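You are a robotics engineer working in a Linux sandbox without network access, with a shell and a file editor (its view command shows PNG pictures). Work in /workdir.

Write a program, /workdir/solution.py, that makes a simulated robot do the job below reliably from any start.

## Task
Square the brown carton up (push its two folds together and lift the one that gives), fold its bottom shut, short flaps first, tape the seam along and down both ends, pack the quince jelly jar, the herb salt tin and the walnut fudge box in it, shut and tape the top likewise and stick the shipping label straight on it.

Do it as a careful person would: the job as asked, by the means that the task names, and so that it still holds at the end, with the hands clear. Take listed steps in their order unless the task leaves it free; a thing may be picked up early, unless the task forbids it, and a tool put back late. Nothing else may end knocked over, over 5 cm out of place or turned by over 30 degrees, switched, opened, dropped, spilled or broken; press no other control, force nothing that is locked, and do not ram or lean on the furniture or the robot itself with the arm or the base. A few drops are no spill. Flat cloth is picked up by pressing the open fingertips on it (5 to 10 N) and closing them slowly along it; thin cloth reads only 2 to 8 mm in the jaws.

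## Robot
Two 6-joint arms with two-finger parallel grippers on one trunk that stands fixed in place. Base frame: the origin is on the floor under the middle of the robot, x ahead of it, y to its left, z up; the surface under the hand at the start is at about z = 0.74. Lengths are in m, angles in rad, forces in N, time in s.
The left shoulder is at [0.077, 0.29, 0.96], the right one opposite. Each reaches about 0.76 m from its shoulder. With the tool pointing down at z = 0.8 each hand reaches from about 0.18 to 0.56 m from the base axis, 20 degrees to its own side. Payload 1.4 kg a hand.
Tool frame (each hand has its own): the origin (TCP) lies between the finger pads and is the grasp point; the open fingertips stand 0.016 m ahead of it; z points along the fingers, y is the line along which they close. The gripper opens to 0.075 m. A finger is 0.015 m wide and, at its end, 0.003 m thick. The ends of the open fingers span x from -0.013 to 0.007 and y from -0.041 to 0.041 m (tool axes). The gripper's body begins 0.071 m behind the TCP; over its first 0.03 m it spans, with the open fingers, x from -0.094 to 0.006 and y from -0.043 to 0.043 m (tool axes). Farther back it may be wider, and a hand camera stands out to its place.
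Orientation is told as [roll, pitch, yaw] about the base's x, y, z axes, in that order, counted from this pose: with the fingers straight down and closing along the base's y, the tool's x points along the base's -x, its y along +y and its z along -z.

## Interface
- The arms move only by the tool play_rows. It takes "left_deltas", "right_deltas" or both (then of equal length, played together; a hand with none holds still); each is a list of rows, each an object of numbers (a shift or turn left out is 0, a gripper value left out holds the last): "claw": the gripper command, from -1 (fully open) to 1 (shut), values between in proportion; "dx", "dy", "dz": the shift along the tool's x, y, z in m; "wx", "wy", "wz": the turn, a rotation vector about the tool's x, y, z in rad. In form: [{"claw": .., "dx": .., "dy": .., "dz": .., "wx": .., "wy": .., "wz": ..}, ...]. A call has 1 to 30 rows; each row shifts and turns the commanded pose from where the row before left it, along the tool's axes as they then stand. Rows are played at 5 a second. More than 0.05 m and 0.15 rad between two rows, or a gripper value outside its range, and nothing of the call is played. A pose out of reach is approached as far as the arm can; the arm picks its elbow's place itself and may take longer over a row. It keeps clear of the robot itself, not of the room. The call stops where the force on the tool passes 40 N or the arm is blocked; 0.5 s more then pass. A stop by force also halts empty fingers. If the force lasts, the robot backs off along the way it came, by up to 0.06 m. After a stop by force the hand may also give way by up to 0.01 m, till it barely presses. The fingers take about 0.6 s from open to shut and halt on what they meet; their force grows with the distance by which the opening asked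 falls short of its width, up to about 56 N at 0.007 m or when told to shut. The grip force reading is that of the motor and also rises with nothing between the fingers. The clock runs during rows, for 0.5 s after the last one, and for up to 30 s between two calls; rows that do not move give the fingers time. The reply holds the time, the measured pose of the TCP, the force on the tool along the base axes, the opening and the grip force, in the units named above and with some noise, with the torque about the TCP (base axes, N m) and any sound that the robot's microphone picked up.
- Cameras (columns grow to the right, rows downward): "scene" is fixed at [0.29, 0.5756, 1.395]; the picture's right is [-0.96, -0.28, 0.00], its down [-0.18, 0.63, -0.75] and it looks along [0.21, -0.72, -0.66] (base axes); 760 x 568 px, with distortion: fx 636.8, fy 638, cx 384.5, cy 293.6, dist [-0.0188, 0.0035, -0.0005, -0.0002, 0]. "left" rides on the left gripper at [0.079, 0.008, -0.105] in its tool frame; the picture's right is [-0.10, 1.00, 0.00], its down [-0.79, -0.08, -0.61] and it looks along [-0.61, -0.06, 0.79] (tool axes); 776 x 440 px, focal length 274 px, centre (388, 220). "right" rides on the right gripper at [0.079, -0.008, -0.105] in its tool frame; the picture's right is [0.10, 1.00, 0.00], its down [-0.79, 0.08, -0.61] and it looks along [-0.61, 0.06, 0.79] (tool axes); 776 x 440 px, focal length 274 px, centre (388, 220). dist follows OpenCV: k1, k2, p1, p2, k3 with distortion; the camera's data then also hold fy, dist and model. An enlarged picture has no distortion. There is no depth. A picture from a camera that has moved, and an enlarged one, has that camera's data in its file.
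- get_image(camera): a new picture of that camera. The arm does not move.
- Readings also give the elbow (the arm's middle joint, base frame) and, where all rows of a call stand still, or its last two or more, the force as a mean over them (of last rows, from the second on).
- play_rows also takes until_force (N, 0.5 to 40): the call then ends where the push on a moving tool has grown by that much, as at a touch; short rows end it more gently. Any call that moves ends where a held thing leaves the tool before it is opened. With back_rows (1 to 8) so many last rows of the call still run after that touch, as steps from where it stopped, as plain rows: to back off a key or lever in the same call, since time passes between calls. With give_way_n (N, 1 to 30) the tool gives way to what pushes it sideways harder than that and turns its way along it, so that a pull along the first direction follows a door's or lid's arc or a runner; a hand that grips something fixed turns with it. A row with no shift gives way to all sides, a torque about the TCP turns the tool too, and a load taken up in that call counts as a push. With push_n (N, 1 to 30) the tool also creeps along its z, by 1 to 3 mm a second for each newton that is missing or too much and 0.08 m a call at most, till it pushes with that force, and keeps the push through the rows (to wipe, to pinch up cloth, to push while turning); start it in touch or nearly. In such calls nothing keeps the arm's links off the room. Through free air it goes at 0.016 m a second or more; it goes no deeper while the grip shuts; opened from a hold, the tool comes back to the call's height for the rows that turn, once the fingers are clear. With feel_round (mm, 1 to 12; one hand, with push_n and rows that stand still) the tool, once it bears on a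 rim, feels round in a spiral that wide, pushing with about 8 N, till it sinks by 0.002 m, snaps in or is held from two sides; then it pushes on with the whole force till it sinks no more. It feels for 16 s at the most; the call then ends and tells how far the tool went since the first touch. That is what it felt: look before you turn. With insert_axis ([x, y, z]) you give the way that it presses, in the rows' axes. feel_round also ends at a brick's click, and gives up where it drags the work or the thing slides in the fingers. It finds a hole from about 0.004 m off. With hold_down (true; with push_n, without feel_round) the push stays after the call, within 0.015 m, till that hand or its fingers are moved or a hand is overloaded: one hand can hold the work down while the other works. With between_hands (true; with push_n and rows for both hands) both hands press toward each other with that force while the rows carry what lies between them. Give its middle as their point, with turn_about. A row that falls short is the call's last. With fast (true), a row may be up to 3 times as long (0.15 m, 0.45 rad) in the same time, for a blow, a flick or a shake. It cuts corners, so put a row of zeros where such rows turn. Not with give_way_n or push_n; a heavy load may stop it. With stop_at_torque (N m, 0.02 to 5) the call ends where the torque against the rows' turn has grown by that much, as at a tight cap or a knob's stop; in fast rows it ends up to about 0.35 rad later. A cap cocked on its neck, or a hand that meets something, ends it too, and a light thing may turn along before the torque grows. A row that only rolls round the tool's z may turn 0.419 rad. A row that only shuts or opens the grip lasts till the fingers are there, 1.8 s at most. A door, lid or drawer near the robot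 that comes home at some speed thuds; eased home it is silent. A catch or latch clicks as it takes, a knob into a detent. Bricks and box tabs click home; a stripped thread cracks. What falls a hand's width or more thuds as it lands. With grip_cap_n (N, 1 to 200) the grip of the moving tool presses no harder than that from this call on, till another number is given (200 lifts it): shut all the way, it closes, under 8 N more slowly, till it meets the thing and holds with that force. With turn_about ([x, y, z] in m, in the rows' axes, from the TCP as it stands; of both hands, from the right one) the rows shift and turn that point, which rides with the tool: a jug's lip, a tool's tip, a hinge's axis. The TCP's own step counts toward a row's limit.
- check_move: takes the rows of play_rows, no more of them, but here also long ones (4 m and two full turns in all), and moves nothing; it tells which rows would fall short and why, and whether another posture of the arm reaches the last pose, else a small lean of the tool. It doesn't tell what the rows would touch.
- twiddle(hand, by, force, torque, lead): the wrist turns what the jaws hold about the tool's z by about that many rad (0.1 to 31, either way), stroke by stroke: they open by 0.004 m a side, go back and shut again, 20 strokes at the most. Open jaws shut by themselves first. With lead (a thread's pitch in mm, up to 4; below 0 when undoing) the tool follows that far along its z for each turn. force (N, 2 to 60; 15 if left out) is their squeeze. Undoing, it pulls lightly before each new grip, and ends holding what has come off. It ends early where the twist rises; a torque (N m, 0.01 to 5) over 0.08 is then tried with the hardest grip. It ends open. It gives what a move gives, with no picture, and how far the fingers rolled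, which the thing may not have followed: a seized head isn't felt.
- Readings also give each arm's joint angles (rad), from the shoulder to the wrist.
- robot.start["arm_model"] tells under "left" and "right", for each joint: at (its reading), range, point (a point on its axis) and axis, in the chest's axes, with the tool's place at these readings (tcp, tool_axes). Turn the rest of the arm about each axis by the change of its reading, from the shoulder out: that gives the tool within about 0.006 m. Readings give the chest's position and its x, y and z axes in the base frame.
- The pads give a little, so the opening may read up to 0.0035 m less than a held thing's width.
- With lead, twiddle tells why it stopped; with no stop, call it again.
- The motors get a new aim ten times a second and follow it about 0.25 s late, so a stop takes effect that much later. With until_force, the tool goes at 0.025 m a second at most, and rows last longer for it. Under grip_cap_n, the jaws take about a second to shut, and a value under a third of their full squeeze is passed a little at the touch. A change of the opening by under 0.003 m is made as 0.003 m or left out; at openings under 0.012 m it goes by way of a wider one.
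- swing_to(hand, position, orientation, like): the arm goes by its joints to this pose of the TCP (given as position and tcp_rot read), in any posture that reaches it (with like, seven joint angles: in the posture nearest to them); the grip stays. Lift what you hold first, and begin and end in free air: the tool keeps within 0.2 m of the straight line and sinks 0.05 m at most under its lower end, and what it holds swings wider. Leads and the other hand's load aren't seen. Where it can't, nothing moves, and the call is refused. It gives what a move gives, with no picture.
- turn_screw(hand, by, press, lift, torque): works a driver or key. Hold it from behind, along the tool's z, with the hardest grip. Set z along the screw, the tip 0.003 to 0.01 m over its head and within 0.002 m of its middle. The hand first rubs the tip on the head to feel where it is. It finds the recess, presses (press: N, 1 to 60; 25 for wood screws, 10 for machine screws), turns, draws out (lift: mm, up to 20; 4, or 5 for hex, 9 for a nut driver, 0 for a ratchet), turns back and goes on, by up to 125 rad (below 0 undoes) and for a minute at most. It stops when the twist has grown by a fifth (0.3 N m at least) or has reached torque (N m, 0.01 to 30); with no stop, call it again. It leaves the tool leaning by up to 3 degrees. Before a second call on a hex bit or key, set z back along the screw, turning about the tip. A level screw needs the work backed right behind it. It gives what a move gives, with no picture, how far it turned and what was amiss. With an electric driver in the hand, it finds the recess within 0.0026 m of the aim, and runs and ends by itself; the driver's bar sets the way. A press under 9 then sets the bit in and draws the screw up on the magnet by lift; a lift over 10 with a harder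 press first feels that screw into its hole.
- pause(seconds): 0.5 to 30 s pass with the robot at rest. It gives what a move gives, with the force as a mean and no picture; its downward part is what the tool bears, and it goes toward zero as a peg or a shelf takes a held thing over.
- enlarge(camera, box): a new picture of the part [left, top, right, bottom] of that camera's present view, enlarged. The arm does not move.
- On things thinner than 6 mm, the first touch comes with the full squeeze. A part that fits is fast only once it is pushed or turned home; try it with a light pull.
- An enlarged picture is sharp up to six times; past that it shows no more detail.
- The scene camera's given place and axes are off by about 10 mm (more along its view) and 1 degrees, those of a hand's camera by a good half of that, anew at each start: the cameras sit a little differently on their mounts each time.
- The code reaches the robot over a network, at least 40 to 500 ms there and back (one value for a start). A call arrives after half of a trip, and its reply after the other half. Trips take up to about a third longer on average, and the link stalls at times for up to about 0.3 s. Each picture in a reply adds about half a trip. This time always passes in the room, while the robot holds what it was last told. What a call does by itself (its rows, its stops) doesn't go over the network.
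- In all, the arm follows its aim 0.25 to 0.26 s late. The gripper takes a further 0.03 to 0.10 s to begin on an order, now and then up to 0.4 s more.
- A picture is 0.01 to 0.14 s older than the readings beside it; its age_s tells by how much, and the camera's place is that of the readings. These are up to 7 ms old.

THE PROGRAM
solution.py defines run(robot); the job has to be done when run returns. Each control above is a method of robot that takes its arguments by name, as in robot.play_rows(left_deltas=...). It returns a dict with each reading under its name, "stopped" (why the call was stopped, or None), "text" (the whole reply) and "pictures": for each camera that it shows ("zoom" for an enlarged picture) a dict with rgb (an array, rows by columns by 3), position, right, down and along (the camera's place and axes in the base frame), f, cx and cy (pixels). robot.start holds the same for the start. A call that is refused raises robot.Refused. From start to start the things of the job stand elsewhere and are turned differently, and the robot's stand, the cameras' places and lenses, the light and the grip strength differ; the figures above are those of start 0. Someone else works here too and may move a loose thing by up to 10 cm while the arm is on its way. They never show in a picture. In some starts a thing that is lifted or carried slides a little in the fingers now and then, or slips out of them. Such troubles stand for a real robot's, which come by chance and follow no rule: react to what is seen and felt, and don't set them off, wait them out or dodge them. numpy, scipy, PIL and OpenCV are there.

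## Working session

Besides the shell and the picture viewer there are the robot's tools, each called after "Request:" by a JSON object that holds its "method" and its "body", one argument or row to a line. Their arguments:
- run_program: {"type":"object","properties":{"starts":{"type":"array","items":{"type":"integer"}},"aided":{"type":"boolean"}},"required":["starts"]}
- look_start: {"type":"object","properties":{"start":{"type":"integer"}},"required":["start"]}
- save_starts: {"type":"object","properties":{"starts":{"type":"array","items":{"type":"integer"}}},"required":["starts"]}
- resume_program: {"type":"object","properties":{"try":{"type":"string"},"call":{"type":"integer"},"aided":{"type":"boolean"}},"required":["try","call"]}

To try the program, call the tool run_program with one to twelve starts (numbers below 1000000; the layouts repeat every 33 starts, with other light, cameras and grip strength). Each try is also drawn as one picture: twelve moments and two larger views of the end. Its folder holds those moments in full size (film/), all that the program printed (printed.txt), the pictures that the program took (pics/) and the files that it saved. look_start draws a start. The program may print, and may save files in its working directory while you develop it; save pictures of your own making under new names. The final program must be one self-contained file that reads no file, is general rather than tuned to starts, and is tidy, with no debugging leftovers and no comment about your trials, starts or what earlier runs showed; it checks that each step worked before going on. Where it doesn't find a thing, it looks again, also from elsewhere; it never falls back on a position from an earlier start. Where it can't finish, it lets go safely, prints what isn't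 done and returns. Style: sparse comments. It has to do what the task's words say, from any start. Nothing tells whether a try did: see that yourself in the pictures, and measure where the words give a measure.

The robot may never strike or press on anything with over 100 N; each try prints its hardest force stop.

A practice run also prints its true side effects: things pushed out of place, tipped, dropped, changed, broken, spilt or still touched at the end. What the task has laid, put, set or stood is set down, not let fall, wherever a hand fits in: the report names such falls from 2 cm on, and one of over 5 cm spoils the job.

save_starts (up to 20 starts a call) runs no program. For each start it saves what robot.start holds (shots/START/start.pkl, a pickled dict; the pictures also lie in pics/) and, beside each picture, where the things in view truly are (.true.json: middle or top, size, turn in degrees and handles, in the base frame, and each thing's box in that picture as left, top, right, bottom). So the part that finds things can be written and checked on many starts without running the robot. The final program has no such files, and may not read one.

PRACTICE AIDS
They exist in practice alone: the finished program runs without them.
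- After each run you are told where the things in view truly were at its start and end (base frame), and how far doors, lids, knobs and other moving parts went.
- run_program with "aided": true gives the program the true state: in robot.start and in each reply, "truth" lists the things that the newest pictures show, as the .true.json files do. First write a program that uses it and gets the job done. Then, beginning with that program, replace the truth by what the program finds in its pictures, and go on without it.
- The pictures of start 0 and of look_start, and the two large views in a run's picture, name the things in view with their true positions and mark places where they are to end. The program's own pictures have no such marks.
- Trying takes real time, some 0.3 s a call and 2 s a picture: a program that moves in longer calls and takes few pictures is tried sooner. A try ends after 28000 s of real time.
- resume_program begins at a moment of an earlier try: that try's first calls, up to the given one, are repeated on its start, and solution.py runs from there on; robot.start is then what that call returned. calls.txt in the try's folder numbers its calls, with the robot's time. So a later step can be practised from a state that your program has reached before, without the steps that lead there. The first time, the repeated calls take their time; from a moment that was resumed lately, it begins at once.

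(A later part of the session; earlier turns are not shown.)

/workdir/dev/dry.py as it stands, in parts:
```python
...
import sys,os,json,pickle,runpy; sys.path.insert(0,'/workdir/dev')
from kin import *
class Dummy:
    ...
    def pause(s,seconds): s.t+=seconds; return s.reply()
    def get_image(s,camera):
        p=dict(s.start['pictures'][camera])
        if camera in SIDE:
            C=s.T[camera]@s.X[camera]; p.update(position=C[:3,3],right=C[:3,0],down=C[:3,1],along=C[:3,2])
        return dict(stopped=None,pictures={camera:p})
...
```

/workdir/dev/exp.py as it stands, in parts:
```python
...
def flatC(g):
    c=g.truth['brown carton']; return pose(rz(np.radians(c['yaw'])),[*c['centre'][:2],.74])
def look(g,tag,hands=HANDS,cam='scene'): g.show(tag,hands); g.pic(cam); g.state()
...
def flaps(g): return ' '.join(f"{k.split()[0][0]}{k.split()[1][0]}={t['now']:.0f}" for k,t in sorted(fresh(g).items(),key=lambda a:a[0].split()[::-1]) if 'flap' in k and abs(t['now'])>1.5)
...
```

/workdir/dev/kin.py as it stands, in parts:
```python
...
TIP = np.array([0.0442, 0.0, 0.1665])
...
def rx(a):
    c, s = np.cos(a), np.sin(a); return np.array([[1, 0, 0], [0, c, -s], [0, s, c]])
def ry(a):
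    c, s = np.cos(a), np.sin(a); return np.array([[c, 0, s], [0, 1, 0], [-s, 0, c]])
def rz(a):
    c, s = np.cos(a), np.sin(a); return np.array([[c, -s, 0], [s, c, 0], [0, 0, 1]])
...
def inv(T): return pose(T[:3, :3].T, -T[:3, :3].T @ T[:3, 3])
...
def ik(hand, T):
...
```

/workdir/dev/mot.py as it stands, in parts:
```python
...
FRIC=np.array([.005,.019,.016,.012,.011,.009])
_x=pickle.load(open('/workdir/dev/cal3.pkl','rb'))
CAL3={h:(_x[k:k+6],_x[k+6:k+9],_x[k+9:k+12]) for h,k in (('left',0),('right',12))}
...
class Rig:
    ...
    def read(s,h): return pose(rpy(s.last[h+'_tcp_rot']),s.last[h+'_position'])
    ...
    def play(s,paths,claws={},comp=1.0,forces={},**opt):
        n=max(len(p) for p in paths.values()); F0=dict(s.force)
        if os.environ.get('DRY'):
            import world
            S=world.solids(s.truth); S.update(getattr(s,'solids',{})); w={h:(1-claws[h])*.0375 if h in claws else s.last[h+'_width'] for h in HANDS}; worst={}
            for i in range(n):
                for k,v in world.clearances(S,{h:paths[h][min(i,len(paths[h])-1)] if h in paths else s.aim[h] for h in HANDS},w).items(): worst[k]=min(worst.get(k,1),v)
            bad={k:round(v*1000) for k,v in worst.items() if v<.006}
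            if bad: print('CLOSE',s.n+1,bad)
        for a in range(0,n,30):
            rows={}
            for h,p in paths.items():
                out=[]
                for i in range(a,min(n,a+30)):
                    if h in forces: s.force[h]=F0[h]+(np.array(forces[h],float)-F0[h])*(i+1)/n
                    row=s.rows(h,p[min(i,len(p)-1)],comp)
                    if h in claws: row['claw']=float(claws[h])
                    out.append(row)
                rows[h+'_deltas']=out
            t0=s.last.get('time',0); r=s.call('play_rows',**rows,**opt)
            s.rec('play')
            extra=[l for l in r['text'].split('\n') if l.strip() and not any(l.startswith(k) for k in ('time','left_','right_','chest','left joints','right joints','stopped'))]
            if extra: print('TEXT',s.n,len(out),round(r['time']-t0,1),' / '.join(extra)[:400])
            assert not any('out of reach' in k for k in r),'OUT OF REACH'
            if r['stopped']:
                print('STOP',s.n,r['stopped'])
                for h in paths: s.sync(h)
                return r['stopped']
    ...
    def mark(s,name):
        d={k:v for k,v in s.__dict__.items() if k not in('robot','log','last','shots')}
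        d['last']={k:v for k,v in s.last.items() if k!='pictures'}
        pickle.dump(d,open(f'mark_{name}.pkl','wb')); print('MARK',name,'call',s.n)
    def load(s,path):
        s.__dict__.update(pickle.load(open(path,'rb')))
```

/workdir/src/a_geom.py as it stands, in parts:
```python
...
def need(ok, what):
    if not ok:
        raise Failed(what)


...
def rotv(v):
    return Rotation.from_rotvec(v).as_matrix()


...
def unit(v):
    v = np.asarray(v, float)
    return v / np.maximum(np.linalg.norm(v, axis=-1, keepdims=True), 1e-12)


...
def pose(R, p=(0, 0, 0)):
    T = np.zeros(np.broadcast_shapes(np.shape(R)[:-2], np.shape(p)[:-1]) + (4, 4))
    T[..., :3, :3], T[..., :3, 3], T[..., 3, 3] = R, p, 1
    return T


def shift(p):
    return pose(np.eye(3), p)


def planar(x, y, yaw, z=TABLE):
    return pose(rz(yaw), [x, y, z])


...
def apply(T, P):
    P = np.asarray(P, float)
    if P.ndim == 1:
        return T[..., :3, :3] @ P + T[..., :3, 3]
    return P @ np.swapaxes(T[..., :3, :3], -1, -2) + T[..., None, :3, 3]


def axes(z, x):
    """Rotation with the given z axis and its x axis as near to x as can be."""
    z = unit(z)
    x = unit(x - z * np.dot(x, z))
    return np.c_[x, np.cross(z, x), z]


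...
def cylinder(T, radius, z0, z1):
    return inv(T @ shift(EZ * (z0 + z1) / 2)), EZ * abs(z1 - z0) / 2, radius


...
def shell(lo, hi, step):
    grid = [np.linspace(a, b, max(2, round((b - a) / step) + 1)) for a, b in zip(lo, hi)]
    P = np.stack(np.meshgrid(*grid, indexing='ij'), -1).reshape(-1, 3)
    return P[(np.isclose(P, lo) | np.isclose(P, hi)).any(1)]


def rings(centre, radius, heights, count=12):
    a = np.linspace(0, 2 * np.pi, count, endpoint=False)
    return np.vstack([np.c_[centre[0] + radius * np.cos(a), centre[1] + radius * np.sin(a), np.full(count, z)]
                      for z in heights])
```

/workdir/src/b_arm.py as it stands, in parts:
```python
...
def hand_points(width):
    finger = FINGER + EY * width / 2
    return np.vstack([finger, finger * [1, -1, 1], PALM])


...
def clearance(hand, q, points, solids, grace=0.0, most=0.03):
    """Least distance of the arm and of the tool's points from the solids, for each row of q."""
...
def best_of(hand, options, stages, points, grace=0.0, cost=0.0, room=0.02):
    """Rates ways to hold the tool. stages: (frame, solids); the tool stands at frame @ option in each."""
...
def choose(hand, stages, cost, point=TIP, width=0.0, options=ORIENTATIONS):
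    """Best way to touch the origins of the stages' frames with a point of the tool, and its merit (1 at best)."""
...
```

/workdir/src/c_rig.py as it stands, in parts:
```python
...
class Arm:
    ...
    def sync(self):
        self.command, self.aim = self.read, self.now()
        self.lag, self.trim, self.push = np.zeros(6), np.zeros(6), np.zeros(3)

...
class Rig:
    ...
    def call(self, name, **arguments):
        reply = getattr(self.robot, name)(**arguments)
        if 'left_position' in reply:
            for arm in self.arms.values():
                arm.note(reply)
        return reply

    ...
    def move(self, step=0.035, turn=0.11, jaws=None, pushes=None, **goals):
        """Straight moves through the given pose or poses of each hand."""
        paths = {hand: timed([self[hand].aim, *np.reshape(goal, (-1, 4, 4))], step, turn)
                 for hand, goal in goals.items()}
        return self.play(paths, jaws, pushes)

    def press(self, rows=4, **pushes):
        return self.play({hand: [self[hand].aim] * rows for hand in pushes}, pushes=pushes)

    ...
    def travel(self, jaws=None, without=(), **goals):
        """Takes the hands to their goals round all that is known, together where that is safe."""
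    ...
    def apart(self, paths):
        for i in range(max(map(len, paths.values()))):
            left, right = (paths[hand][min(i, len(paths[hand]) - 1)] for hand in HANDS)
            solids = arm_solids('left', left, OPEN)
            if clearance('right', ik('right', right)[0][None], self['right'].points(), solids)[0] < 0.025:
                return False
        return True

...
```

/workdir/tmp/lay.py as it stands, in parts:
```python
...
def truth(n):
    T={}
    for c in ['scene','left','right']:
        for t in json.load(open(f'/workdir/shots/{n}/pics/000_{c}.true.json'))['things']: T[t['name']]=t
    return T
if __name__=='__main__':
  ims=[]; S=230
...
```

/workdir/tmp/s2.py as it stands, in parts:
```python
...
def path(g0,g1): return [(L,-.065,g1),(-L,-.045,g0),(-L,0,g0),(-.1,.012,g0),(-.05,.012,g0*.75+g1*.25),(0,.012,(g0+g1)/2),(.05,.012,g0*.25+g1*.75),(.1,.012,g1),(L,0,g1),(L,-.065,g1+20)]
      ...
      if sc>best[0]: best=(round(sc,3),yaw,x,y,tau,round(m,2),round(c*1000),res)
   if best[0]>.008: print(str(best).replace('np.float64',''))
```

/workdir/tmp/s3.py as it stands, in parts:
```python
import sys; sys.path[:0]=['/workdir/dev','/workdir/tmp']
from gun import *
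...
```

```bash
cd /workdir/src
cat > d_things.py <<'E'
# ---------------------------------------------------------------- the things

LONG, SHORT, CARD, FLAP = 0.21, 0.145, 0.0035, 0.0735
CREASE = {'front': 0.053, 'right': 0.049, 'back': 0.053, 'left': 0.049}
ENDS = {'bottom': -1, 'top': 1}
LID = 0.053 + CARD / 2


class Carton:
    """Frame: middle of the front wall's outside; x to the right wall, y to the top, z to the back wall."""

    def __init__(self, frame, angle, flaps=None):
        self.frame, self.angle, self.flaps = frame, angle, dict(flaps or {})

    def but(self, frame=None, angle=None, flaps=None):
        return Carton(self.frame if frame is None else frame, self.angle if angle is None else angle,
                      {**self.flaps, **(flaps or {})})

    def wall(self, name):
        """Frame on the inside of a wall, at the fold where it begins (x along it, z inward), and its length."""
        turn, x, up, length = {'front': (0, -1, 0, LONG), 'right': (self.angle, 1, 0, SHORT),
                               'back': (np.pi, 1, 1, LONG), 'left': (np.pi + self.angle, -1, 1, SHORT)}[name]
        fold = np.array([x * LONG / 2, 0, CARD]) + up * SHORT * ry(-self.angle)[:, 0]
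        return self.frame @ pose(ry(-turn), fold), length

    def flap(self, name, end, angle=None):
        """Frame in the middle of a flap's crease: y toward its free edge, z to its inner side."""
        W, length = self.wall(name)
        angle = self.flaps.get((name, end), 0) if angle is None else angle
        return W @ pose(rz(np.pi * (end == 'bottom')) @ rx(angle), [length / 2, ENDS[end] * CREASE[name], -CARD / 2])

    def panels(self):
        """Name, frame and two opposite corners of each piece of card."""
        for name, half in CREASE.items():
            W, length = self.wall(name)
            yield name, W, [0, -half, -CARD], [length, half, 0]
            for end in ENDS:
                yield (name, end), self.flap(name, end), [CARD - length / 2, 0, -CARD / 2], \
                    [length / 2 - CARD, FLAP, CARD / 2]

    def solids(self, without=()):
        return {name: box(T, lo, hi) for name, T, lo, hi in self.panels() if name not in without}

    def middle(self):
        return apply(self.frame, EZ * CARD + SHORT / 2 * ry(-self.angle)[:, 0])


ROLLER = np.array([.1415, -.0505, .029])
GUN = np.vstack([rings([.037, .0075], .0545, (0, .029, .058), 16), rings(ROLLER, .012, (0, .029, .056), 8),
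                 shell([-.1535, -.028, .014], [-.03, -.006, .044], .025)])


def gun_solids(G):
    return {'roll': cylinder(G @ shift([.037, .0075, 0]), .0545, 0, .058),
            'roller': cylinder(G @ shift(ROLLER * [1, 1, 0]), .012, 0, .056),
            'blade': box(G, [.09, -.045, 0], [.135, -.022, .056]),
            'handle': box(G, [-.1535, -.028, .014], [-.03, -.006, .044])}
E
cat > /workdir/dev/lab.py <<'E'
"""Development harness: loads src/*.py, adds truth-based looking, marks and prints."""
import os, sys, glob, pickle, time
for _f in sorted(glob.glob('/workdir/src/[a-z]_*.py')): exec(compile(open(_f).read(), _f, 'exec'))
np.set_printoptions(precision=3, suppress=True, linewidth=220)
DRY = bool(os.environ.get('DRY')); deg = np.degrees
def mm(v): return np.round(np.asarray(v)*1000).astype(int)
def true_carton(things):
    """Carton from one picture's truth."""
    t = {x['name'].replace('brown carton ', ''): x for x in things}
    w = [v['now'] if 'back' not in k else 180-v['now'] for k, v in t.items() if k.endswith('wall')]
    if not w: return None
    c = Carton(np.eye(4), rad(w[0])); P = []; Q = []; A = []; B = []
    for k, v in t.items():
        s = k.split()
        if k == 'brown carton': P.append(EZ*CARD/2); Q.append(v['centre'])
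        elif s[-1] == 'wall':
            W, L = c.wall(s[0]); P.append(apply(W, [L/2, 0, -CARD/2])); Q.append(v['centre']); A.append(-EY); B.append(v['axis'])
        elif s[-1] == 'flap':
            F = c.flap(s[0], s[1], 0); P.append(F[:3, 3]); Q.append(v['pivot']); A.append(F[:3, 0]); B.append(v['axis']); c.flaps[s[0], s[1]] = rad(v['now'])
    P, Q = np.array(P), np.array(Q); R = Rotation.align_vectors(np.r_[Q-Q.mean(0), np.array(B)*.07], np.r_[P-P.mean(0), np.array(A)*.07])[0].as_matrix()
    c.frame = pose(R, Q.mean(0)-R@P.mean(0)); return c
def true_solids(t):
    S = {}
    for k, v in t.items():
        if 'size' in v and 'centre' in v and 'carton' not in k:
            T = pose(rz(rad(v['yaw'])), v['centre']); s = np.array(v['size'])/2; n = k.split()[-1]
            if n == 'gun': S[n] = gun_solids(planar(*v['centre'][:2], rad(v['yaw'])))
            else: S[n] = {0: cylinder(T, s[0], -s[2], s[2]) if n in ('jar', 'tin') else box(T, -s, s)}
    return S
def describe(c):
    R = c.frame[:3, :3]
    return (f"mid={mm(c.middle())} x={R[:,0].round(2)} y={R[:,1].round(2)} wall={deg(c.angle):.1f} " +
            ' '.join(f'{k[0][0]}{k[1][0]}={deg(a):.0f}' for k, a in sorted(c.flaps.items(), key=lambda a: a[0][::-1]) if abs(a) > .03))
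_Base = globals().get('Job', Rig)
class Lab(_Base):
    def __init__(s, robot):
        s.n = 0; s.truth = {}; s.newest = []; s.log = []; s.shots = []
        s.take(robot.start); _Base.__init__(s, robot)
    def take(s, r):
        if r.get('truth'):
            s.newest = r['truth']
            for t in r['truth']: s.truth[t['name']] = t
    def call(s, name, **k):
        r = _Base.call(s, name, **k); s.n += 1; s.take(r)
        if 'left_position' in r:
            s.t = r['time']
            extra = [l for l in r['text'].split('\n') if l.strip() and not l.startswith(('time', 'left_', 'right_', 'chest', 'left joints', 'right joints'))]
            if extra: print('  TEXT', s.n, ' / '.join(extra)[:300])
        return r
    def play(s, paths, jaws=None, pushes=None, **o):
        if DRY:
            out = {}
            for h, p in paths.items():
                q = ik(h, np.array(p))[0]; P = np.vstack([hand_points((jaws or {}).get(h, s[h].jaws)), s[h].load])
                for k, v in s.solids(None if len(paths) == 2 else h).items():
                    d = clearance(h, q, P, {k: v}).min()
                    if d < .004: out[h[0]+':'+k.replace("carton ", "").replace("'", "")] = int(d*1000)
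            if len(paths) == 2 and not s.apart(paths): out['arms'] = 0
            if out: print('  CLOSE', s.n+1, out)
        return _Base.play(s, paths, jaws, pushes, **o)
    def cheat_cal(s, path='/workdir/dev/cal3.pkl'):
        x = pickle.load(open(path, 'rb'))
        for h, k in (('left', 0), ('right', 12)):
            s[h].offsets = x[k:k+6]; s[h].mount = pose(rotv(x[k+9:k+12]), x[k+6:k+9]); s[h].sync()
    def believe(s, c): s.carton = c; s.things['carton'] = c.solids()
    def peek(s, tag='', expect=None, cam='scene', hands=HANDS, frame=None):
        if expect is not None: s.believe(expect)
        if not DRY:
            s.call('get_image', camera=cam); c = true_carton(s.newest)
            if c is not None: s.believe(s.carton.but(c.frame, c.angle, c.flaps))
        F = s.carton.frame if frame is None else frame
        print(f'[{s.n} {getattr(s,"t",0):.0f}s] {tag}', describe(s.carton), *[f"{h[0]}:{mm(apply(inv(F)@s[h].now(),s[h].point))} e={mm(F[:3,:3].T@(apply(s[h].now(),s[h].point)-apply(s[h].aim,s[h].point)))}" for h in hands])
        return s.carton
    def check(s, ok, what):
        if not DRY: need(ok, what)
    def mark(s, name, **keep):
        s.keep = {**getattr(s, 'keep', {}), **keep}
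        pickle.dump({k: v for k, v in s.__dict__.items() if k not in ('robot', 'log', 'shots')}, open(f'mark_{name}.pkl', 'wb')); print('MARK', name, 'call', s.n)
def start(robot, go, mark=None):
    if mark:
        g = Lab.__new__(Lab); g.__dict__.update(pickle.load(open(mark, 'rb'))); g.robot = robot; g.log = []; g.shots = []
        if DRY: robot.T = {h: g[h].command for h in HANDS}; robot.w = {h: g[h].width for h in HANDS}
    else: g = Lab(robot)
    try: go(g)
    except Failed as e:
        print('FAILED', e)
        if DRY: raise
def at(T, p): return T@shift(p)
def off(R, z):
    """Angle of each rotation's z axis from a direction."""
    return np.arccos(np.clip(R[..., 2]@unit(z), -1, 1))
def told(tag, H, m, F=np.eye(4)): print(f'  {tag}: merit {m:.2f} z={(F@H)[:3,2].round(2)} x={(F@H)[:3,0].round(2)}'); return H
E
cd /workdir; sed -i 's/from kin import \*/from kin import */' dev/dry.py
cat > solution.py <<'E'
import sys; sys.path.insert(0,'/workdir/dev')
from lab import *
def run(robot): start(robot,go)
PAD=np.array([.003,-OPEN/2,.011])
def stage(g,F,c=None,**k): return F,g.solids(carton=(c or g.carton).solids(),**k)
def go(g):
    g.cheat_cal(); t=g.truth['brown carton']
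    g.truth.setdefault('red tape gun',dict(centre=[.464,-.54,.769],yaw=0,size=[0,0,0])); g.things.update(true_solids(g.truth))
    c=Carton(planar(*t['centre'][:2],rad(t['yaw'])),rad(2)); g.believe(c); C=c.frame; ex,ey=C[:3,0],C[:3,1]
    N=axes([.3,.62,-1],-EX); pin=pose(N,-N@TIP)
    def P(y,z): return at(C,[.022,y,z])@pin
    def R(t,out=0,up=0):
        a=rad(np.interp(t,[2,5,18,50,100],[22,23,40,40,22])); W=c.but(frame=C,angle=rad(t)).wall('right')[0]
        N=C[:3,:3]@axes([-np.sin(a),0,-np.cos(a)],-EY)
        return pose(N,apply(W,[np.interp(t,[15,50],[.1415,.1285]),-.072,-CARD])+out*ex+up*EZ-N@PAD)
    g['right'].point=PAD
    g.travel(left=P(-.145,.03),right=R(2,.01,.035),jaws={'left':0,'right':OPEN})
    g.move(left=P(-.138,.012),right=R(2,.01,.015))
    g.move(left=P(-.136,.007),right=R(2,.006),step=.005); g.peek('before')
    g.move(left=P(-.117,.007),step=.005)
    g.move(left=P(-.117,.004),step=.005,pushes={'left':-8*EZ+2*ey}); c=g.peek('pin'); C=c.frame
    g.move(right=R(2),step=.005,pushes={'right':-2*ex-.4*ey})
    g.move(right=[R(t) for t in np.linspace(2,55,40)[1:]],step=.02,turn=.1); c=g.peek('arc',c.but(angle=rad(55))); g.check(c.angle>.7,'open')
    g.move(right=[R(t) for t in np.linspace(55,108,12)[1:]],step=.02,turn=.1); g.peek('arc')
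    g.move(right=[R(t,.004) for t in np.linspace(108,50,6)[1:]]+[R(50,.02,.01)],step=.02,pushes={'right':0*EZ}); g.press(left=0*EZ)
    g.move(left=P(-.15,.03),right=R(50,.02,.05)); c=g.peek('half',c.but(angle=rad(52))); g.mark('half')
    # shift
    W=c.wall('left')[0]; F=pose(c.frame[:3,:3],apply(W,[.08,0,-CARD])); ex=c.frame[:3,0]; d=.085; c2=c.but(shift(ex*d)@c.frame)
    H=told('shift',*choose('left',[stage(g,F),stage(g,shift(ex*d)@F,c2)],lambda R:.3*off(R,[1,0,-.6])))
    up=shift(-ex*.02+EZ*.02); g['right'].point=TIP
    def fold(c,t):
        W=c.but(angle=t).wall('right')[0]; return pose(c.frame[:3,:3]@ry(-(t-np.pi/2)*.5),apply(W,[.128,-.03,-CARD]))
    K=told('bend',*choose('right',[stage(g,fold(c2,t),c2.but(angle=t)) for t in rad([55,100,142])],lambda R:.3*off(R,[-1,0,-.5])))
    g.travel(right=shift(ex*.035)@fold(c2,c2.angle)@K,left=up@F@H,jaws={'right':0})
    g.move(left=[F@H,shift(ex*d)@F@H],step=.015); g.move(left=up@g['left'].aim); c=g.peek('shifted',c2); C=c.frame; ex,ey=C[:3,0],C[:3,1]
    F=at(C,[-.03,-.114,CARD])
    H=told('pin',*choose('left',[stage(g,F,c.but(angle=t)) for t in rad([55,75,90,105,142])],lambda R:.4*off(R,[0,.4,-1])))
    up=shift(-ey*.02+EZ*.025)
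    g.travel(left=up@F@H); g.move(left=shift(EZ*.006)@F@H,right=shift(ex*.015)@fold(c,c.angle)@K); g.move(left=F@H,step=.005,pushes={'left':-8*EZ+ey}); c=g.peek('pinned')
    top=rad(139)
    g.move(right=[fold(c,t)@K for t in np.linspace(c.angle,top,12)],step=.02,turn=.1,pushes={'right':-1.3*ex-1.5*EZ}); g.check(g.peek('over').angle>2.2,'over')
    g.move(right=[fold(c,t)@K for t in np.linspace(top,rad(76),8)],step=.025,pushes={'right':0*EZ}); g.press(left=0*EZ)
    g.move(left=up@F@H); c=g.peek('square',c.but(angle=rad(90))); g.mark('square')
E
cat > tmp/dry.sh <<'E'
#!/bin/bash
cd /workdir; timeout 550 python3 dev/dry.py ${1:-3} 2>&1 | cut -c1-${3:-250} | tail -${2:-60}
E
time bash tmp/dry.sh
```

```text
  CLOSE 3 {'r:table': 0}
[3 7s] before mid=[ 445 -239  746] x=[ 0. -1.  0.] y=[1. 0. 0.] wall=2.0  l:[  26 -134    2] e=[ 4  2 -5] r:[246 -78  -4] e=[-7 -6 -8]
  CLOSE 4 {'l:(front, bottom)': 1, 'l:(left, bottom)': 0}
  CLOSE 5 {'l:table': 1, 'l:(front, bottom)': 0, 'l:(left, bottom)': 0}
[5 10s] pin mid=[ 445 -239  746] x=[ 0. -1.  0.] y=[1. 0. 0.] wall=2.0  l:[  -5 -125  -42] e=[-27  -8 -46] r:[246 -78  -4] e=[-7 -6 -8]
  CLOSE 6 {'r:table': 0, 'r:(right, bottom)': 1, 'r:back': 3, 'r:(back, bottom)': 1}
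  CLOSE 7 {'r:(right, bottom)': 0, 'r:(back, bottom)': 0}
[7 15s] arc mid=[ 445 -209  803] x=[ 0. -1.  0.] y=[1. 0. 0.] wall=55.0  l:[  -5 -125  -42] e=[-27  -8 -46] r:[172 -78 112] e=[-10  -6   5]
  CLOSE 8 {'r:right': 2, 'r:(right, bottom)': 0, 'r:back': 0, 'r:(back, bottom)': 0}
[8 17s] arc mid=[ 445 -209  803] x=[ 0. -1.  0.] y=[1. 0. 0.] wall=55.0  l:[  -5 -125  -42] e=[-27  -8 -46] r:[ 60 -79 121] e=[-9 -7 -6]
  CLOSE 9 {'r:right': 2, 'r:(right, bottom)': 0, 'r:back': 0, 'r:(back, bottom)': 0}
  CLOSE 10 {'l:table': 1, 'l:(front, bottom)': 0}
[11 23s] half mid=[ 445 -212  801] x=[ 0. -1.  0.] y=[1. 0. 0.] wall=52.0  l:[  18 -152   35] e=[-4 -2  5] r:[215 -70 158] e=[5 2 8]
MARK half call 11
  shift: merit 0.89 z=[ 0.81  0.14 -0.57] x=[-0.49 -0.37 -0.79]
  bend: merit 0.72 z=[-0.64  0.5  -0.59] x=[-0.48 -0.85 -0.21]
FAILED the right hand cannot reach
Traceback (most recent call last):
  File "/workdir/dev/dry.py", line 38, in <module>
    d=Dummy(int(sys.argv[1])); runpy.run_path('/workdir/solution.py')['run'](d); print('dry ok',d.t)
                               ~~~~~~~~~~~~~~~~~~~~~~~~~~~~~~~~~~~~~~~~~~~~~^^^
  File "/workdir/solution.py", line 3, in run
    def run(robot): start(robot,go)
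                    ~~~~~^^^^^^^^^^
  File "/workdir/dev/lab.py", line 84, in start
    try: go(g)
         ~~^^^
  File "/workdir/solution.py", line 34, in go
    g.travel(right=shift(ex*.035)@fold(c2,c2.angle)@K,left=up@F@H,jaws={'right':0})
    ~~~~~~~~^^^^^^^^^^^^^^^^^^^^^^^^^^^^^^^^^^^^^^^^^^^^^^^^^^^^^^^^^^^^^^^^^^^^^^^
  File "/workdir/src/c_rig.py", line 149, in travel
    paths = {hand: self.path_to(hand, goal, jaws.get(hand, self[hand].jaws), self.solids(None, without))
                   ~~~~~~~~~~~~^^^^^^^^^^^^^^^^^^^^^^^^^^^^^^^^^^^^^^^^^^^^^^^^^^^^^^^^^^^^^^^^^^^^^^^^^
  File "/workdir/src/c_rig.py", line 138, in path_to
    need(margin > 0, f'the {hand} hand cannot reach')
    ~~~~^^^^^^^^^^^^^^^^^^^^^^^^^^^^^^^^^^^^^^^^^^^^^
  File "/workdir/src/a_geom.py", line 20, in need
    raise Failed(what)
lab.Failed: the right hand cannot reach
real	0m1.308s
user	0m1.053s
sys	0m0.157s
```

```bash
cd /workdir; python3 - <<'E'
s=open('solution.py').read()
a=s.index("    def fold(c,t):"); b=s.index("    g.move(left=[F@H")
s=s[:a]+"""    g.travel(right=fk('right',np.array([0,-.1,1.7,1.1,1.57,0])),left=up@F@H,jaws={'right':0})
"""+s[b:]
s=s.replace("""    g.travel(left=up@F@H); g.move(left=shift(EZ*.006)@F@H,right=shift(ex*.015)@fold(c,c.angle)@K);""","""    def fold(c,t,out=0):
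        W=c.but(angle=t).wall('right')[0]; return pose(c.frame[:3,:3]@ry(-(t-np.pi/2)*.5),apply(W,[.128,-.03,-CARD-out]))
    K=told('bend',*choose('right',[stage(g,fold(c,c.angle,.02))]+[stage(g,fold(c,t),c.but(angle=t)) for t in (c.angle,1.7,2.5)],lambda R:.3*off(R,[-1,0,-.5])))
    g.travel(left=up@F@H,right=fold(c,c.angle,.02)@K); g.move(left=shift(EZ*.006)@F@H);""")
open('solution.py','w').write(s)
E
bash tmp/dry.sh 3 22; for n in 0 1 4 5 8 10 11 13 15 18 21 22 23 25 26 31; do echo "== $n"; bash tmp/dry.sh $n | grep -E "merit|FAILED|dry ok|c_rig|solution.py.*in go" | cut -c1-90 | sed 's/ z=.*//' | tr '\n' ' '; done
```

```text
  CLOSE 9 {'r:right': 2, 'r:(right, bottom)': 0, 'r:back': 0, 'r:(back, bottom)': 0}
  CLOSE 10 {'l:table': 1, 'l:(front, bottom)': 0}
[11 23s] half mid=[ 445 -212  801] x=[ 0. -1.  0.] y=[1. 0. 0.] wall=52.0  l:[  18 -152   35] e=[-4 -2  5] r:[215 -70 158] e=[5 2 8]
MARK half call 11
  shift: merit 0.89 z=[ 0.81  0.14 -0.57] x=[-0.49 -0.37 -0.79]
  CLOSE 14 {'l:jar 0': 1, 'l:back': 0, 'l:left': 0}
  CLOSE 15 {'l:back': 0, 'l:left': 0}
[15 34s] shifted mid=[ 445 -297  801] x=[ 0. -1.  0.] y=[1. 0. 0.] wall=52.0  l:[-92  -2  81] e=[-4 -2  4] r:[ 48 -79 285] e=[ 0 -1  1]
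  pin: merit 0.31 z=[ 0.19  0.68 -0.71] x=[-0.94 -0.07 -0.32]
  bend: merit 0.66 z=[-0.58  0.46 -0.67] x=[-0.24 -0.88 -0.4 ]
  CLOSE 16 {'l:slab': -8, 'l:(back, bottom)': 0, 'l:(left, bottom)': 0}
  CLOSE 17 {'l:slab': -2, 'l:(front, bottom)': 2, 'l:(back, bottom)': 2}
  CLOSE 18 {'l:table': 0, 'l:(front, bottom)': 0, 'l:(back, bottom)': 2}
[18 40s] pinned mid=[ 445 -297  801] x=[ 0. -1.  0.] y=[1. 0. 0.] wall=52.0  l:[ -53 -127  -51] e=[-23 -13 -54] r:[197 -34  79] e=[ -5  -4 -11]
  CLOSE 19 {'r:right': 0, 'r:back': 0, 'r:(back, bottom)': 1}
[19 44s] over mid=[ 445 -297  801] x=[ 0. -1.  0.] y=[1. 0. 0.] wall=52.0  l:[ -53 -127  -51] e=[-23 -13 -54] r:[  5 -43  76] e=[ -6 -13 -14]
  CLOSE 20 {'r:back': 0}
  CLOSE 21 {'l:table': 0, 'l:(front, bottom)': 0, 'l:(back, bottom)': 2}
  CLOSE 22 {'l:slab': -8}
[22 49s] square mid=[ 445 -252  816] x=[ 0. -1.  0.] y=[1. 0. 0.] wall=90.0  l:[ -33 -136   34] e=[-3 -2  6] r:[141 -29 125] e=[ 1  1 -2]
MARK square call 22
dry ok 48.99999999999999
== 0
FAILED the right hand cannot reach     d=Dummy(int(sys.argv[1])); runpy.run_path('/workdir/solution.py')['run'](d); print('dr   File "/workdir/solution.py", line 23, in go   File "/workdir/src/c_rig.py", line 127, in move   File "/workdir/src/c_rig.py", line 102, in play == 1
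  shift: merit 0.88   pin: merit 0.00   bend: merit 0.82 dry ok 48.699999999999996 == 4
FAILED the left hand cannot reach     d=Dummy(int(sys.argv[1])); runpy.run_path('/workdir/solution.py')['run'](d); print('dr   File "/workdir/solution.py", line 17, in go   File "/workdir/src/c_rig.py", line 149, in travel   File "/workdir/src/c_rig.py", line 138, in path_to == 5
FAILED the left hand cannot reach     d=Dummy(int(sys.argv[1])); runpy.run_path('/workdir/solution.py')['run'](d); print('dr   File "/workdir/solution.py", line 17, in go   File "/workdir/src/c_rig.py", line 149, in travel   File "/workdir/src/c_rig.py", line 138, in path_to == 8
  shift: merit 0.88   pin: merit 0.53   bend: merit 0.85 dry ok 48.5 == 10
  shift: merit 0.89   pin: merit 0.00   bend: merit 0.73 dry ok 48.49999999999999 == 11
FAILED the left hand cannot reach     d=Dummy(int(sys.argv[1])); runpy.run_path('/workdir/solution.py')['run'](d); print('dr   File "/workdir/solution.py", line 17, in go   File "/workdir/src/c_rig.py", line 149, in travel   File "/workdir/src/c_rig.py", line 138, in path_to == 13
  shift: merit 0.90   pin: merit 0.00   bend: merit 0.80 dry ok 49.099999999999994 == 15
  shift: merit 0.90   pin: merit 0.86   bend: merit 0.86 dry ok 51.099999999999994 == 18
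FAILED the left hand cannot reach     d=Dummy(int(sys.argv[1])); runpy.run_path('/workdir/solution.py')['run'](d); print('dr   File "/workdir/solution.py", line 17, in go   File "/workdir/src/c_rig.py", line 149, in travel   File "/workdir/src/c_rig.py", line 138, in path_to == 21
FAILED the right hand cannot reach     d=Dummy(int(sys.argv[1])); runpy.run_path('/workdir/solution.py')['run'](d); print('dr   File "/workdir/solution.py", line 25, in go   File "/workdir/src/c_rig.py", line 127, in move   File "/workdir/src/c_rig.py", line 102, in play == 22
FAILED the left hand cannot reach     d=Dummy(int(sys.argv[1])); runpy.run_path('/workdir/solution.py')['run'](d); print('dr   File "/workdir/solution.py", line 17, in go   File "/workdir/src/c_rig.py", line 149, in travel   File "/workdir/src/c_rig.py", line 138, in path_to == 23
  shift: merit 0.88   pin: merit 0.88   bend: merit 0.80 dry ok 48.699999999999996 == 25
FAILED the right hand cannot reach     d=Dummy(int(sys.argv[1])); runpy.run_path('/workdir/solution.py')['run'](d); print('dr   File "/workdir/solution.py", line 23, in go   File "/workdir/src/c_rig.py", line 127, in move   File "/workdir/src/c_rig.py", line 102, in play == 26
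  shift: merit 0.90   pin: merit 0.43   bend: merit 0.85 dry ok 49.099999999999994 == 31
  shift: merit 0.90   pin: merit 0.88   bend: merit 0.81 dry ok 52.79999999999999 
```

```bash
cd /workdir; cat > tmp/s4.py <<'E'
import sys; sys.path[:0]=['/workdir/dev','/workdir/tmp']
from lab import *
import json
def truth(n):
    T={}
    for c in ['scene','left','right']:
        for t in json.load(open(f'/workdir/shots/{n}/pics/000_{c}.true.json'))['things']: T[t['name']]=t
    return T
PAD=np.array([.003,-OPEN/2,.011])
def flat(S): return {**FIXTURES,**{f'{a} {b}':v for a,p in S.items() for b,v in p.items()}}
def pin(c,S):
    L=[(l,f,p,s) for l in (25,32,40) for f in range(-20,66,8) for p in (-16,-8,0,8,16) for s in (-1,1)]
    O=np.array([rz(rad(p))@axes([np.tan(rad(f)),np.sin(rad(l)),-np.cos(rad(l))],s*EX) for l,f,p,s in L]); A=np.array(L)
    cost=abs(A[:,0]-32)*.01+abs(A[:,1]-14)*.004+abs(A[:,2])*.008
    P=hand_points(0); P=P[P[:,2]<-.01]
    k,m=best_of('left',pose(O,-O@TIP),[(at(c.frame,[.022,y,z]),flat(S)) for y,z in ((-.122,.004),(-.138,.012))],P,0,cost,.012); return L[k],round(m,2)
def pad(c,S):
    ts=[2,18,50,80,108]; st=[]
    for t in ts:
        a=rad(np.interp(t,[2,5,18,50,100],[22,23,40,40,22])); W=c.but(angle=rad(t)).wall('right')[0]
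        st.append((pose(c.frame[:3,:3]@axes([-np.sin(a),0,-np.cos(a)],-EY),apply(W,[np.interp(t,[15,50],[.1415,.1285]),-.072,-CARD])),flat(S)))
    L=[(f,p,e) for f in range(-60,61,10) for p in (-16,-8,0,8,16) for e in (-8,0,8)]; A=np.array(L)
    O=np.array([rz(rad(p))@rx(rad(e))@ry(rad(f)) for f,p,e in L]); P=hand_points(OPEN); P=P[P[:,2]<-.01]
    k,m=best_of('right',pose(O,-O@PAD),st,P,0,abs(A[:,0])*.005+abs(A[:,1])*.008+abs(A[:,2])*.01,.012); return L[k],round(m,2)
if __name__=='__main__':
  for n in range(33):
    T=truth(n)
    if 'brown carton' not in T: continue
    t=T['brown carton']; c=Carton(planar(*t['centre'][:2],rad(t['yaw'])),rad(2)); S=true_solids(T)
    print(n,t['centre'][:2],t['yaw'],str((pin(c,S),pad(c,S))).replace('np.float64',''))
E
python3 tmp/s4.py
```

```text
0 [0.514, -0.099] -78.0 (((32, 12, 0, -1), (1.0)), ((-10, 0, 0), (0.0)))
1 [0.445, -0.071] -110.0 (((32, 20, 0, -1), (1.0)), ((0, 0, 0), (1.0)))
2 [0.441, -0.183] -95.0 (((25, 12, 0, -1), (1.0)), ((0, 0, 0), (1.0)))
3 [0.445, -0.167] -90.0 (((25, 12, 0, -1), (1.0)), ((0, 0, 0), (1.0)))
4 [0.491, -0.227] -78.0 (((32, 44, 0, -1), (1.0)), ((-20, 0, 0), (0.0)))
5 [0.521, -0.193] -63.0 (((32, 44, -16, -1), (1.0)), ((-40, 0, 0), (-0.01)))
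7 [0.436, -0.164] -112.0 (((32, 28, 0, -1), (1.0)), ((10, 0, 0), (1.0)))
8 [0.474, 0.005] -108.0 (((32, 12, 0, -1), (1.0)), ((0, 0, 0), (1.0)))
9 [0.469, -0.104] -73.0 (((32, 20, 0, -1), (1.0)), ((-20, 0, 0), (1.0)))
10 [0.39, -0.141] -98.0 (((25, 44, 0, -1), (-0.02)), ((0, 0, 0), (1.0)))
11 [0.408, -0.154] -63.0 (((25, 28, -16, -1), (0.87)), ((-20, 0, 0), (0.0)))
12 [0.474, -0.157] -88.0 (((32, 12, 0, -1), (1.0)), ((-10, 0, 0), (1.0)))
13 [0.44, -0.147] -117.0 (((32, 20, 0, -1), (1.0)), ((20, 0, 0), (1.0)))
14 [0.438, -0.075] -79.0 (((32, 4, 0, -1), (1.0)), ((0, 0, 0), (1.0)))
15 [0.488, -0.129] -116.0 (((32, 12, 0, -1), (1.0)), ((0, 0, 0), (1.0)))
16 [0.504, -0.198] -99.0 (((32, 12, 0, -1), (1.0)), ((0, 0, 0), (1.0)))
17 [0.475, -0.179] -75.0 (((32, 36, 0, -1), (1.0)), ((-20, 0, 0), (1.0)))
18 [0.413, -0.213] -83.0 (((25, 36, -16, -1), (1.0)), ((-10, 0, 0), (0.96)))
19 [0.467, -0.061] -87.0 (((32, 12, 0, -1), (1.0)), ((0, 0, 0), (1.0)))
20 [0.427, -0.097] -85.0 (((25, 12, 0, -1), (1.0)), ((0, 0, 0), (1.0)))
21 [0.419, -0.021] -63.0 (((32, 12, 0, -1), (1.0)), ((-10, 0, 0), (1.0)))
22 [0.478, -0.128] -61.0 (((32, 36, 0, -1), (1.0)), ((-40, 0, 0), (1.0)))
23 [0.543, -0.111] -108.0 (((32, 12, 0, -1), (1.0)), ((0, 0, 0), (1.0)))
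24 [0.422, -0.152] -168.0 (((32, 12, 0, 1), (1.0)), ((10, -8, 8), (-0.01)))
25 [0.446, -0.051] -60.0 (((32, 20, 0, -1), (1.0)), ((-20, 0, 0), (1.0)))
26 [0.454, -0.063] -114.0 (((32, 12, 0, -1), (1.0)), ((0, 0, 0), (1.0)))
27 [0.496, -0.017] -90.0 (((32, 12, 0, -1), (1.0)), ((0, 0, 0), (1.0)))
28 [0.502, -0.115] -70.0 (((32, 28, 0, -1), (1.0)), ((-30, 0, 0), (1.0)))
29 [0.485, -0.181] -96.0 (((32, 12, 0, -1), (1.0)), ((0, 0, 0), (1.0)))
30 [0.446, -0.157] -74.0 (((32, 20, -8, -1), (1.0)), ((-20, 0, 0), (1.0)))
31 [0.505, -0.193] -108.0 (((32, 12, 0, -1), (1.0)), ((0, 0, 0), (1.0)))
32 [0.522, -0.169] -85.0 (((32, 28, 0, -1), (1.0)), ((-50, 0, 8), (1.0)))
```

```bash
cd /workdir; python3 - <<'E'
s=open('solution.py').read()
a=s.index("    # shift")
s=s[:a]+'''    go2(g)
SLANT=np.array([-.013,0,.005])
def go2(g):
    c=g.carton; W=c.wall('left')[0]; F=pose(c.frame[:3,:3],apply(W,[SHORT-.022,0,-CARD])); ex=c.frame[:3,0]; d=.085; c2=c.but(shift(ex*d)@c.frame)
    up=shift(-ex*.005+EZ*.03)
    H=told('shift',*choose('left',[stage(g,up@F),stage(g,F),stage(g,shift(ex*d)@F,c2.but(angle=1.7))],lambda R:.3*off(R,[1,0,-1])))
    g.travel(right=fk('right',np.array([0,-.1,1.7,1.1,1.57,0])),left=up@F@H,jaws={'right':0})
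    g.move(left=[F@H,shift(ex*d)@F@H],step=.015); c=g.peek('shifted',c2); C=c.frame; ex,ey=C[:3,0],C[:3,1]
    def fold(t,out=0):
        W=c.but(angle=t).wall('back')[0]; return pose(C[:3,:3]@ry(-np.interp(t,[1,2.4],[-.2,.15])),apply(W,[-.002,0,-.003]))@shift(unit([1,0,1])*out)
    N=axes(-EZ,EX); O=np.array([rotv(unit([1,0,1])*a)@rotv(unit([1,0,-1])*b)@N for a in np.arange(-1,1.01,.1) for b in np.arange(-.5,.51,.1)])
    P=hand_points(0); g['right'].point=SLANT
    k,m=best_of('right',pose(O,-O@SLANT),[stage(g,fold(t,.02),c.but(angle=t)) for t in (c.angle,1.7,2.5)],P,0,.3*off(O,-EZ),.015); K=told('bend',pose(O[k],-O[k]@SLANT),m)
    g.travel(right=fold(c.angle,.025)@K)
    def radial(t,f): return -f*(C[:3,:3]@ry(-t))[:,0]
    g.move(right=fold(c.angle)@K,step=.01,pushes={'right':radial(c.angle,1)}); g.peek('touch')
    g.move(right=[fold(t)@K for t in np.linspace(c.angle,1.72,8)],step=.02,pushes={'right':radial(1.72,4)-ex}); g.peek('98',c.but(angle=1.72))
    g.move(left=shift(-ex*.03+EZ*.05)@g['left'].aim); g.travel(left=fk('left',np.array([0,-.1,1.7,1.1,1.57,0]))); g.peek('alone')
    top=rad(139)
    g.move(right=[fold(t)@K for t in np.linspace(1.72,top,12)],step=.02,pushes={'right':radial(top,1)-ex-1.5*EZ}); g.check(g.peek('over',c.but(angle=top)).angle>2.2,'over')
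    g.move(right=[fold(t)@K for t in np.linspace(top,rad(85),8)]+[fold(rad(85),.03)@K],step=.025,pushes={'right':0*EZ})
    c=g.peek('square',c.but(angle=rad(90))); g.mark('square'); g['right'].point=TIP
    g.check(abs(c.angle-np.pi/2)<.2,'square')
    go3(g)
def go3(g):
    c=g.carton; C=c.frame; ex,ey=C[:3,0],C[:3,1]; F={}; H={}
    for h in HANDS: F[h]=pose(C[:3,:3],apply(c.wall(h)[0],[SHORT/2,-.04,-CARD]))
    pivot=(F['left'][:3,3]+F['right'][:3,3])/2; lift=.12
    def hung(a): return c.but(shift(pivot+EZ*lift*min(1,a))@pose(rotv(-ex*a))@shift(-pivot)@C)
    for h in HANDS:
        out=shift(ex*SIDE[h]*.025)
        H[h]=told(h,*choose(h,[stage(g,out@F[h])]+[stage(g,shift(EZ*lift*min(1,a))@F[h],hung(a)) for a in (0,.7,1.57)],lambda R:.4*off(R,[-SIDE[h],0,0])))
    def both(out,up): return {h:shift(ex*SIDE[h]*out+EZ*up)@F[h]@H[h] for h in HANDS}
    g.travel(**both(.025,0)); g.move(**both(.004,0),step=.01)
    def sq(f,w=0): return {h:-SIDE[h]*ex*f+EZ*w for h in HANDS}
    g.move(**both(0,0),step=.005,pushes=sq(2.5)); g.peek('squeezed')
    for up in (.04,.08,.12):
        g.move(**both(0,up),step=.012,pushes=sq(2.5,.6)); g.peek(f'up {up}',hung(up*13),frame=C)
    g.mark('hang',F=F,H=H)
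'''
open('solution.py','w').write(s)
E
bash tmp/dry.sh 3 32
```

```text
  CLOSE 10 {'l:table': 1, 'l:(front, bottom)': 0}
[11 23s] half mid=[ 445 -212  801] x=[ 0. -1.  0.] y=[1. 0. 0.] wall=52.0  l:[  18 -152   35] e=[-4 -2  5] r:[215 -70 158] e=[5 2 8]
MARK half call 11
  shift: merit 0.00 z=[ 0.7   0.01 -0.72] x=[ 0.64 -0.46  0.62]
  CLOSE 12 {'l:jar 0': 0, 'l:label 0': 0}
  CLOSE 13 {'l:jar 0': 0, 'l:label 0': 2, 'l:left': 0, 'l:(left, top)': 0}
[13 32s] shifted mid=[ 445 -297  801] x=[ 0. -1.  0.] y=[1. 0. 0.] wall=52.0  l:[-93  -1  15] e=[ 1 -1 -8] r:[ 85 -82 290] e=[ 0 -2  1]
  bend: merit 1.00 z=[ 0.02 -0.   -1.  ] x=[ 0.96 -0.28  0.02]
  CLOSE 15 {'r:right': 1, 'r:back': 3}
[15 38s] touch mid=[ 445 -297  801] x=[ 0. -1.  0.] y=[1. 0. 0.] wall=52.0  l:[-93  -1  15] e=[ 1 -1 -8] r:[189   0 122] e=[-7  0  1]
  CLOSE 16 {'r:right': 1, 'r:back': 0}
[16 40s] 98 mid=[ 445 -241  815] x=[ 0. -1.  0.] y=[1. 0. 0.] wall=98.5  l:[-93  -1  15] e=[ 1 -1 -8] r:[ 81  -5 143] e=[-4 -5 -7]
  CLOSE 17 {'l:jar 0': 0, 'l:left': 0}
  CLOSE 18 {'l:jar 0': 0}
[18 45s] alone mid=[ 445 -241  815] x=[ 0. -1.  0.] y=[1. 0. 0.] wall=98.5  l:[-556  -85  283] e=[-4 -7  0] r:[ 81  -5 143] e=[-4 -5 -7]
  CLOSE 19 {'r:right': 0, 'r:back': 0}
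[19 48s] over mid=[ 445 -197  791] x=[ 0. -1.  0.] y=[1. 0. 0.] wall=139.0  l:[-556  -85  283] e=[-4 -7  0] r:[-7  3 92] e=[-4  3 -9]
[20 50s] square mid=[ 445 -252  816] x=[ 0. -1.  0.] y=[1. 0. 0.] wall=90.0  l:[-556  -85  283] e=[-4 -7  0] r:[143   1 167] e=[ 1  1 -3]
MARK square call 20
  left: merit 0.88 z=[ 0.94  0.09 -0.32] x=[-0.12  0.99 -0.07]
  right: merit 0.90 z=[-0.81  0.48 -0.33] x=[-0.46 -0.88 -0.14]
  CLOSE 22 {'l:left': 2, 'r:right': 1}
  CLOSE 23 {'l:left': 0, 'l:(left, bottom)': 3, 'r:right': 0, 'r:(right, bottom)': 3}
[23 59s] squeezed mid=[ 445 -252  816] x=[ 0. -1.  0.] y=[1. 0. 0.] wall=90.0  l:[-99 -45  76] e=[10 -5  0] r:[ 99 -42  83] e=[-10  -2   7]
  CLOSE 24 {'l:left': 0, 'l:(left, bottom)': 3, 'r:right': 0, 'r:(right, bottom)': 3}
[24 61s] up 0.04 mid=[ 440 -252  859] x=[ 0. -1.  0.] y=[ 0.87  0.   -0.5 ] wall=90.0  l:[-101  -47  131] e=[ 8 -7 15] r:[102 -36 131] e=[-7  4 15]
  CLOSE 25 {'l:left': 0, 'l:(left, bottom)': 0, 'r:right': 0, 'r:(right, bottom)': 0}
[25 63s] up 0.08 mid=[ 425 -252  902] x=[ 0. -1.  0.] y=[ 0.51  0.   -0.86] wall=90.0  l:[-96 -42 184] e=[13 -2 28] r:[101 -37 172] e=[-7  3 16]
  CLOSE 26 {'l:left': 0, 'l:(left, bottom)': 3, 'r:right': 0, 'r:(right, bottom)': 3}
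[26 65s] up 0.12 mid=[ 405 -252  896] x=[ 0. -1.  0.] y=[ 0.01  0.   -1.  ] wall=90.0  l:[-97 -43 224] e=[12 -3 28] r:[101 -38 212] e=[-8  2 16]
MARK hang call 26
dry ok 64.60000000000001
```

```bash
cd /workdir; python3 - <<'E'
s=open('solution.py').read()
s=s.replace("apply(W,[SHORT-.022,0,-CARD])); ex","apply(W,[SHORT-.085,0,-CARD])); ex")
s=s.replace("up=shift(-ex*.005+EZ*.03)\n","up=shift(-ex*.015+EZ*.02); F2=shift(ex*d)@pose(c.frame[:3,:3],apply(W,[SHORT-.025,0,-CARD]))\n")
s=s.replace("stage(g,shift(ex*d)@F,c2.but(angle=1.7))]","stage(g,F2,c2.but(angle=1.65))]")
s=s.replace("shift(ex*d)@F@H],step=.015); c=g.peek('shifted',c2)","shift(ex*d)@F@H],step=.015); g.move(left=[shift(ex*(d-.008))@F@H,shift(-ex*.008)@F2@H,F2@H],step=.02); c=g.peek('shifted',c2)")
s=s.replace("g.move(left=shift(-ex*.03+EZ*.05)@g['left'].aim);","g.move(left=g['left'].aim@shift(-EZ*.06));")
s=s.replace("F[h]=pose","F[h]=pose").replace("def sq(f,w=0)","def sq(f,w=0)")
open('solution.py','w').write(s)
E
bash tmp/dry.sh 3 32 | head -12
```

```text
  CLOSE 9 {'r:right': 2, 'r:(right, bottom)': 0, 'r:back': 0, 'r:(back, bottom)': 0}
  CLOSE 10 {'l:table': 1, 'l:(front, bottom)': 0}
[11 23s] half mid=[ 445 -212  801] x=[ 0. -1.  0.] y=[1. 0. 0.] wall=52.0  l:[  18 -152   35] e=[-4 -2  5] r:[215 -70 158] e=[5 2 8]
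MARK half call 11
  shift: merit 0.31 z=[ 0.81  0.13 -0.57] x=[ 0.2  -0.98  0.07]
  CLOSE 14 {'l:back': 0, 'l:left': 0, 'l:(left, top)': 0}
  CLOSE 15 {'l:back': 1, 'l:left': 0, 'l:(left, top)': 0}
[15 36s] shifted mid=[ 445 -297  801] x=[ 0. -1.  0.] y=[1. 0. 0.] wall=52.0  l:[-91  -1  18] e=[ 1 -1 -8] r:[ 85 -82 290] e=[ 0 -2  1]
  bend: merit 1.00 z=[ 0.02 -0.   -1.  ] x=[ 0.96 -0.28  0.02]
  CLOSE 17 {'r:right': 1, 'r:back': 3}
[17 41s] touch mid=[ 445 -297  801] x=[ 0. -1.  0.] y=[1. 0. 0.] wall=52.0  l:[-91  -1  18] e=[ 1 -1 -8] r:[189   0 122] e=[-7  0  1]
  CLOSE 18 {'r:right': 1, 'r:back': 0}
```

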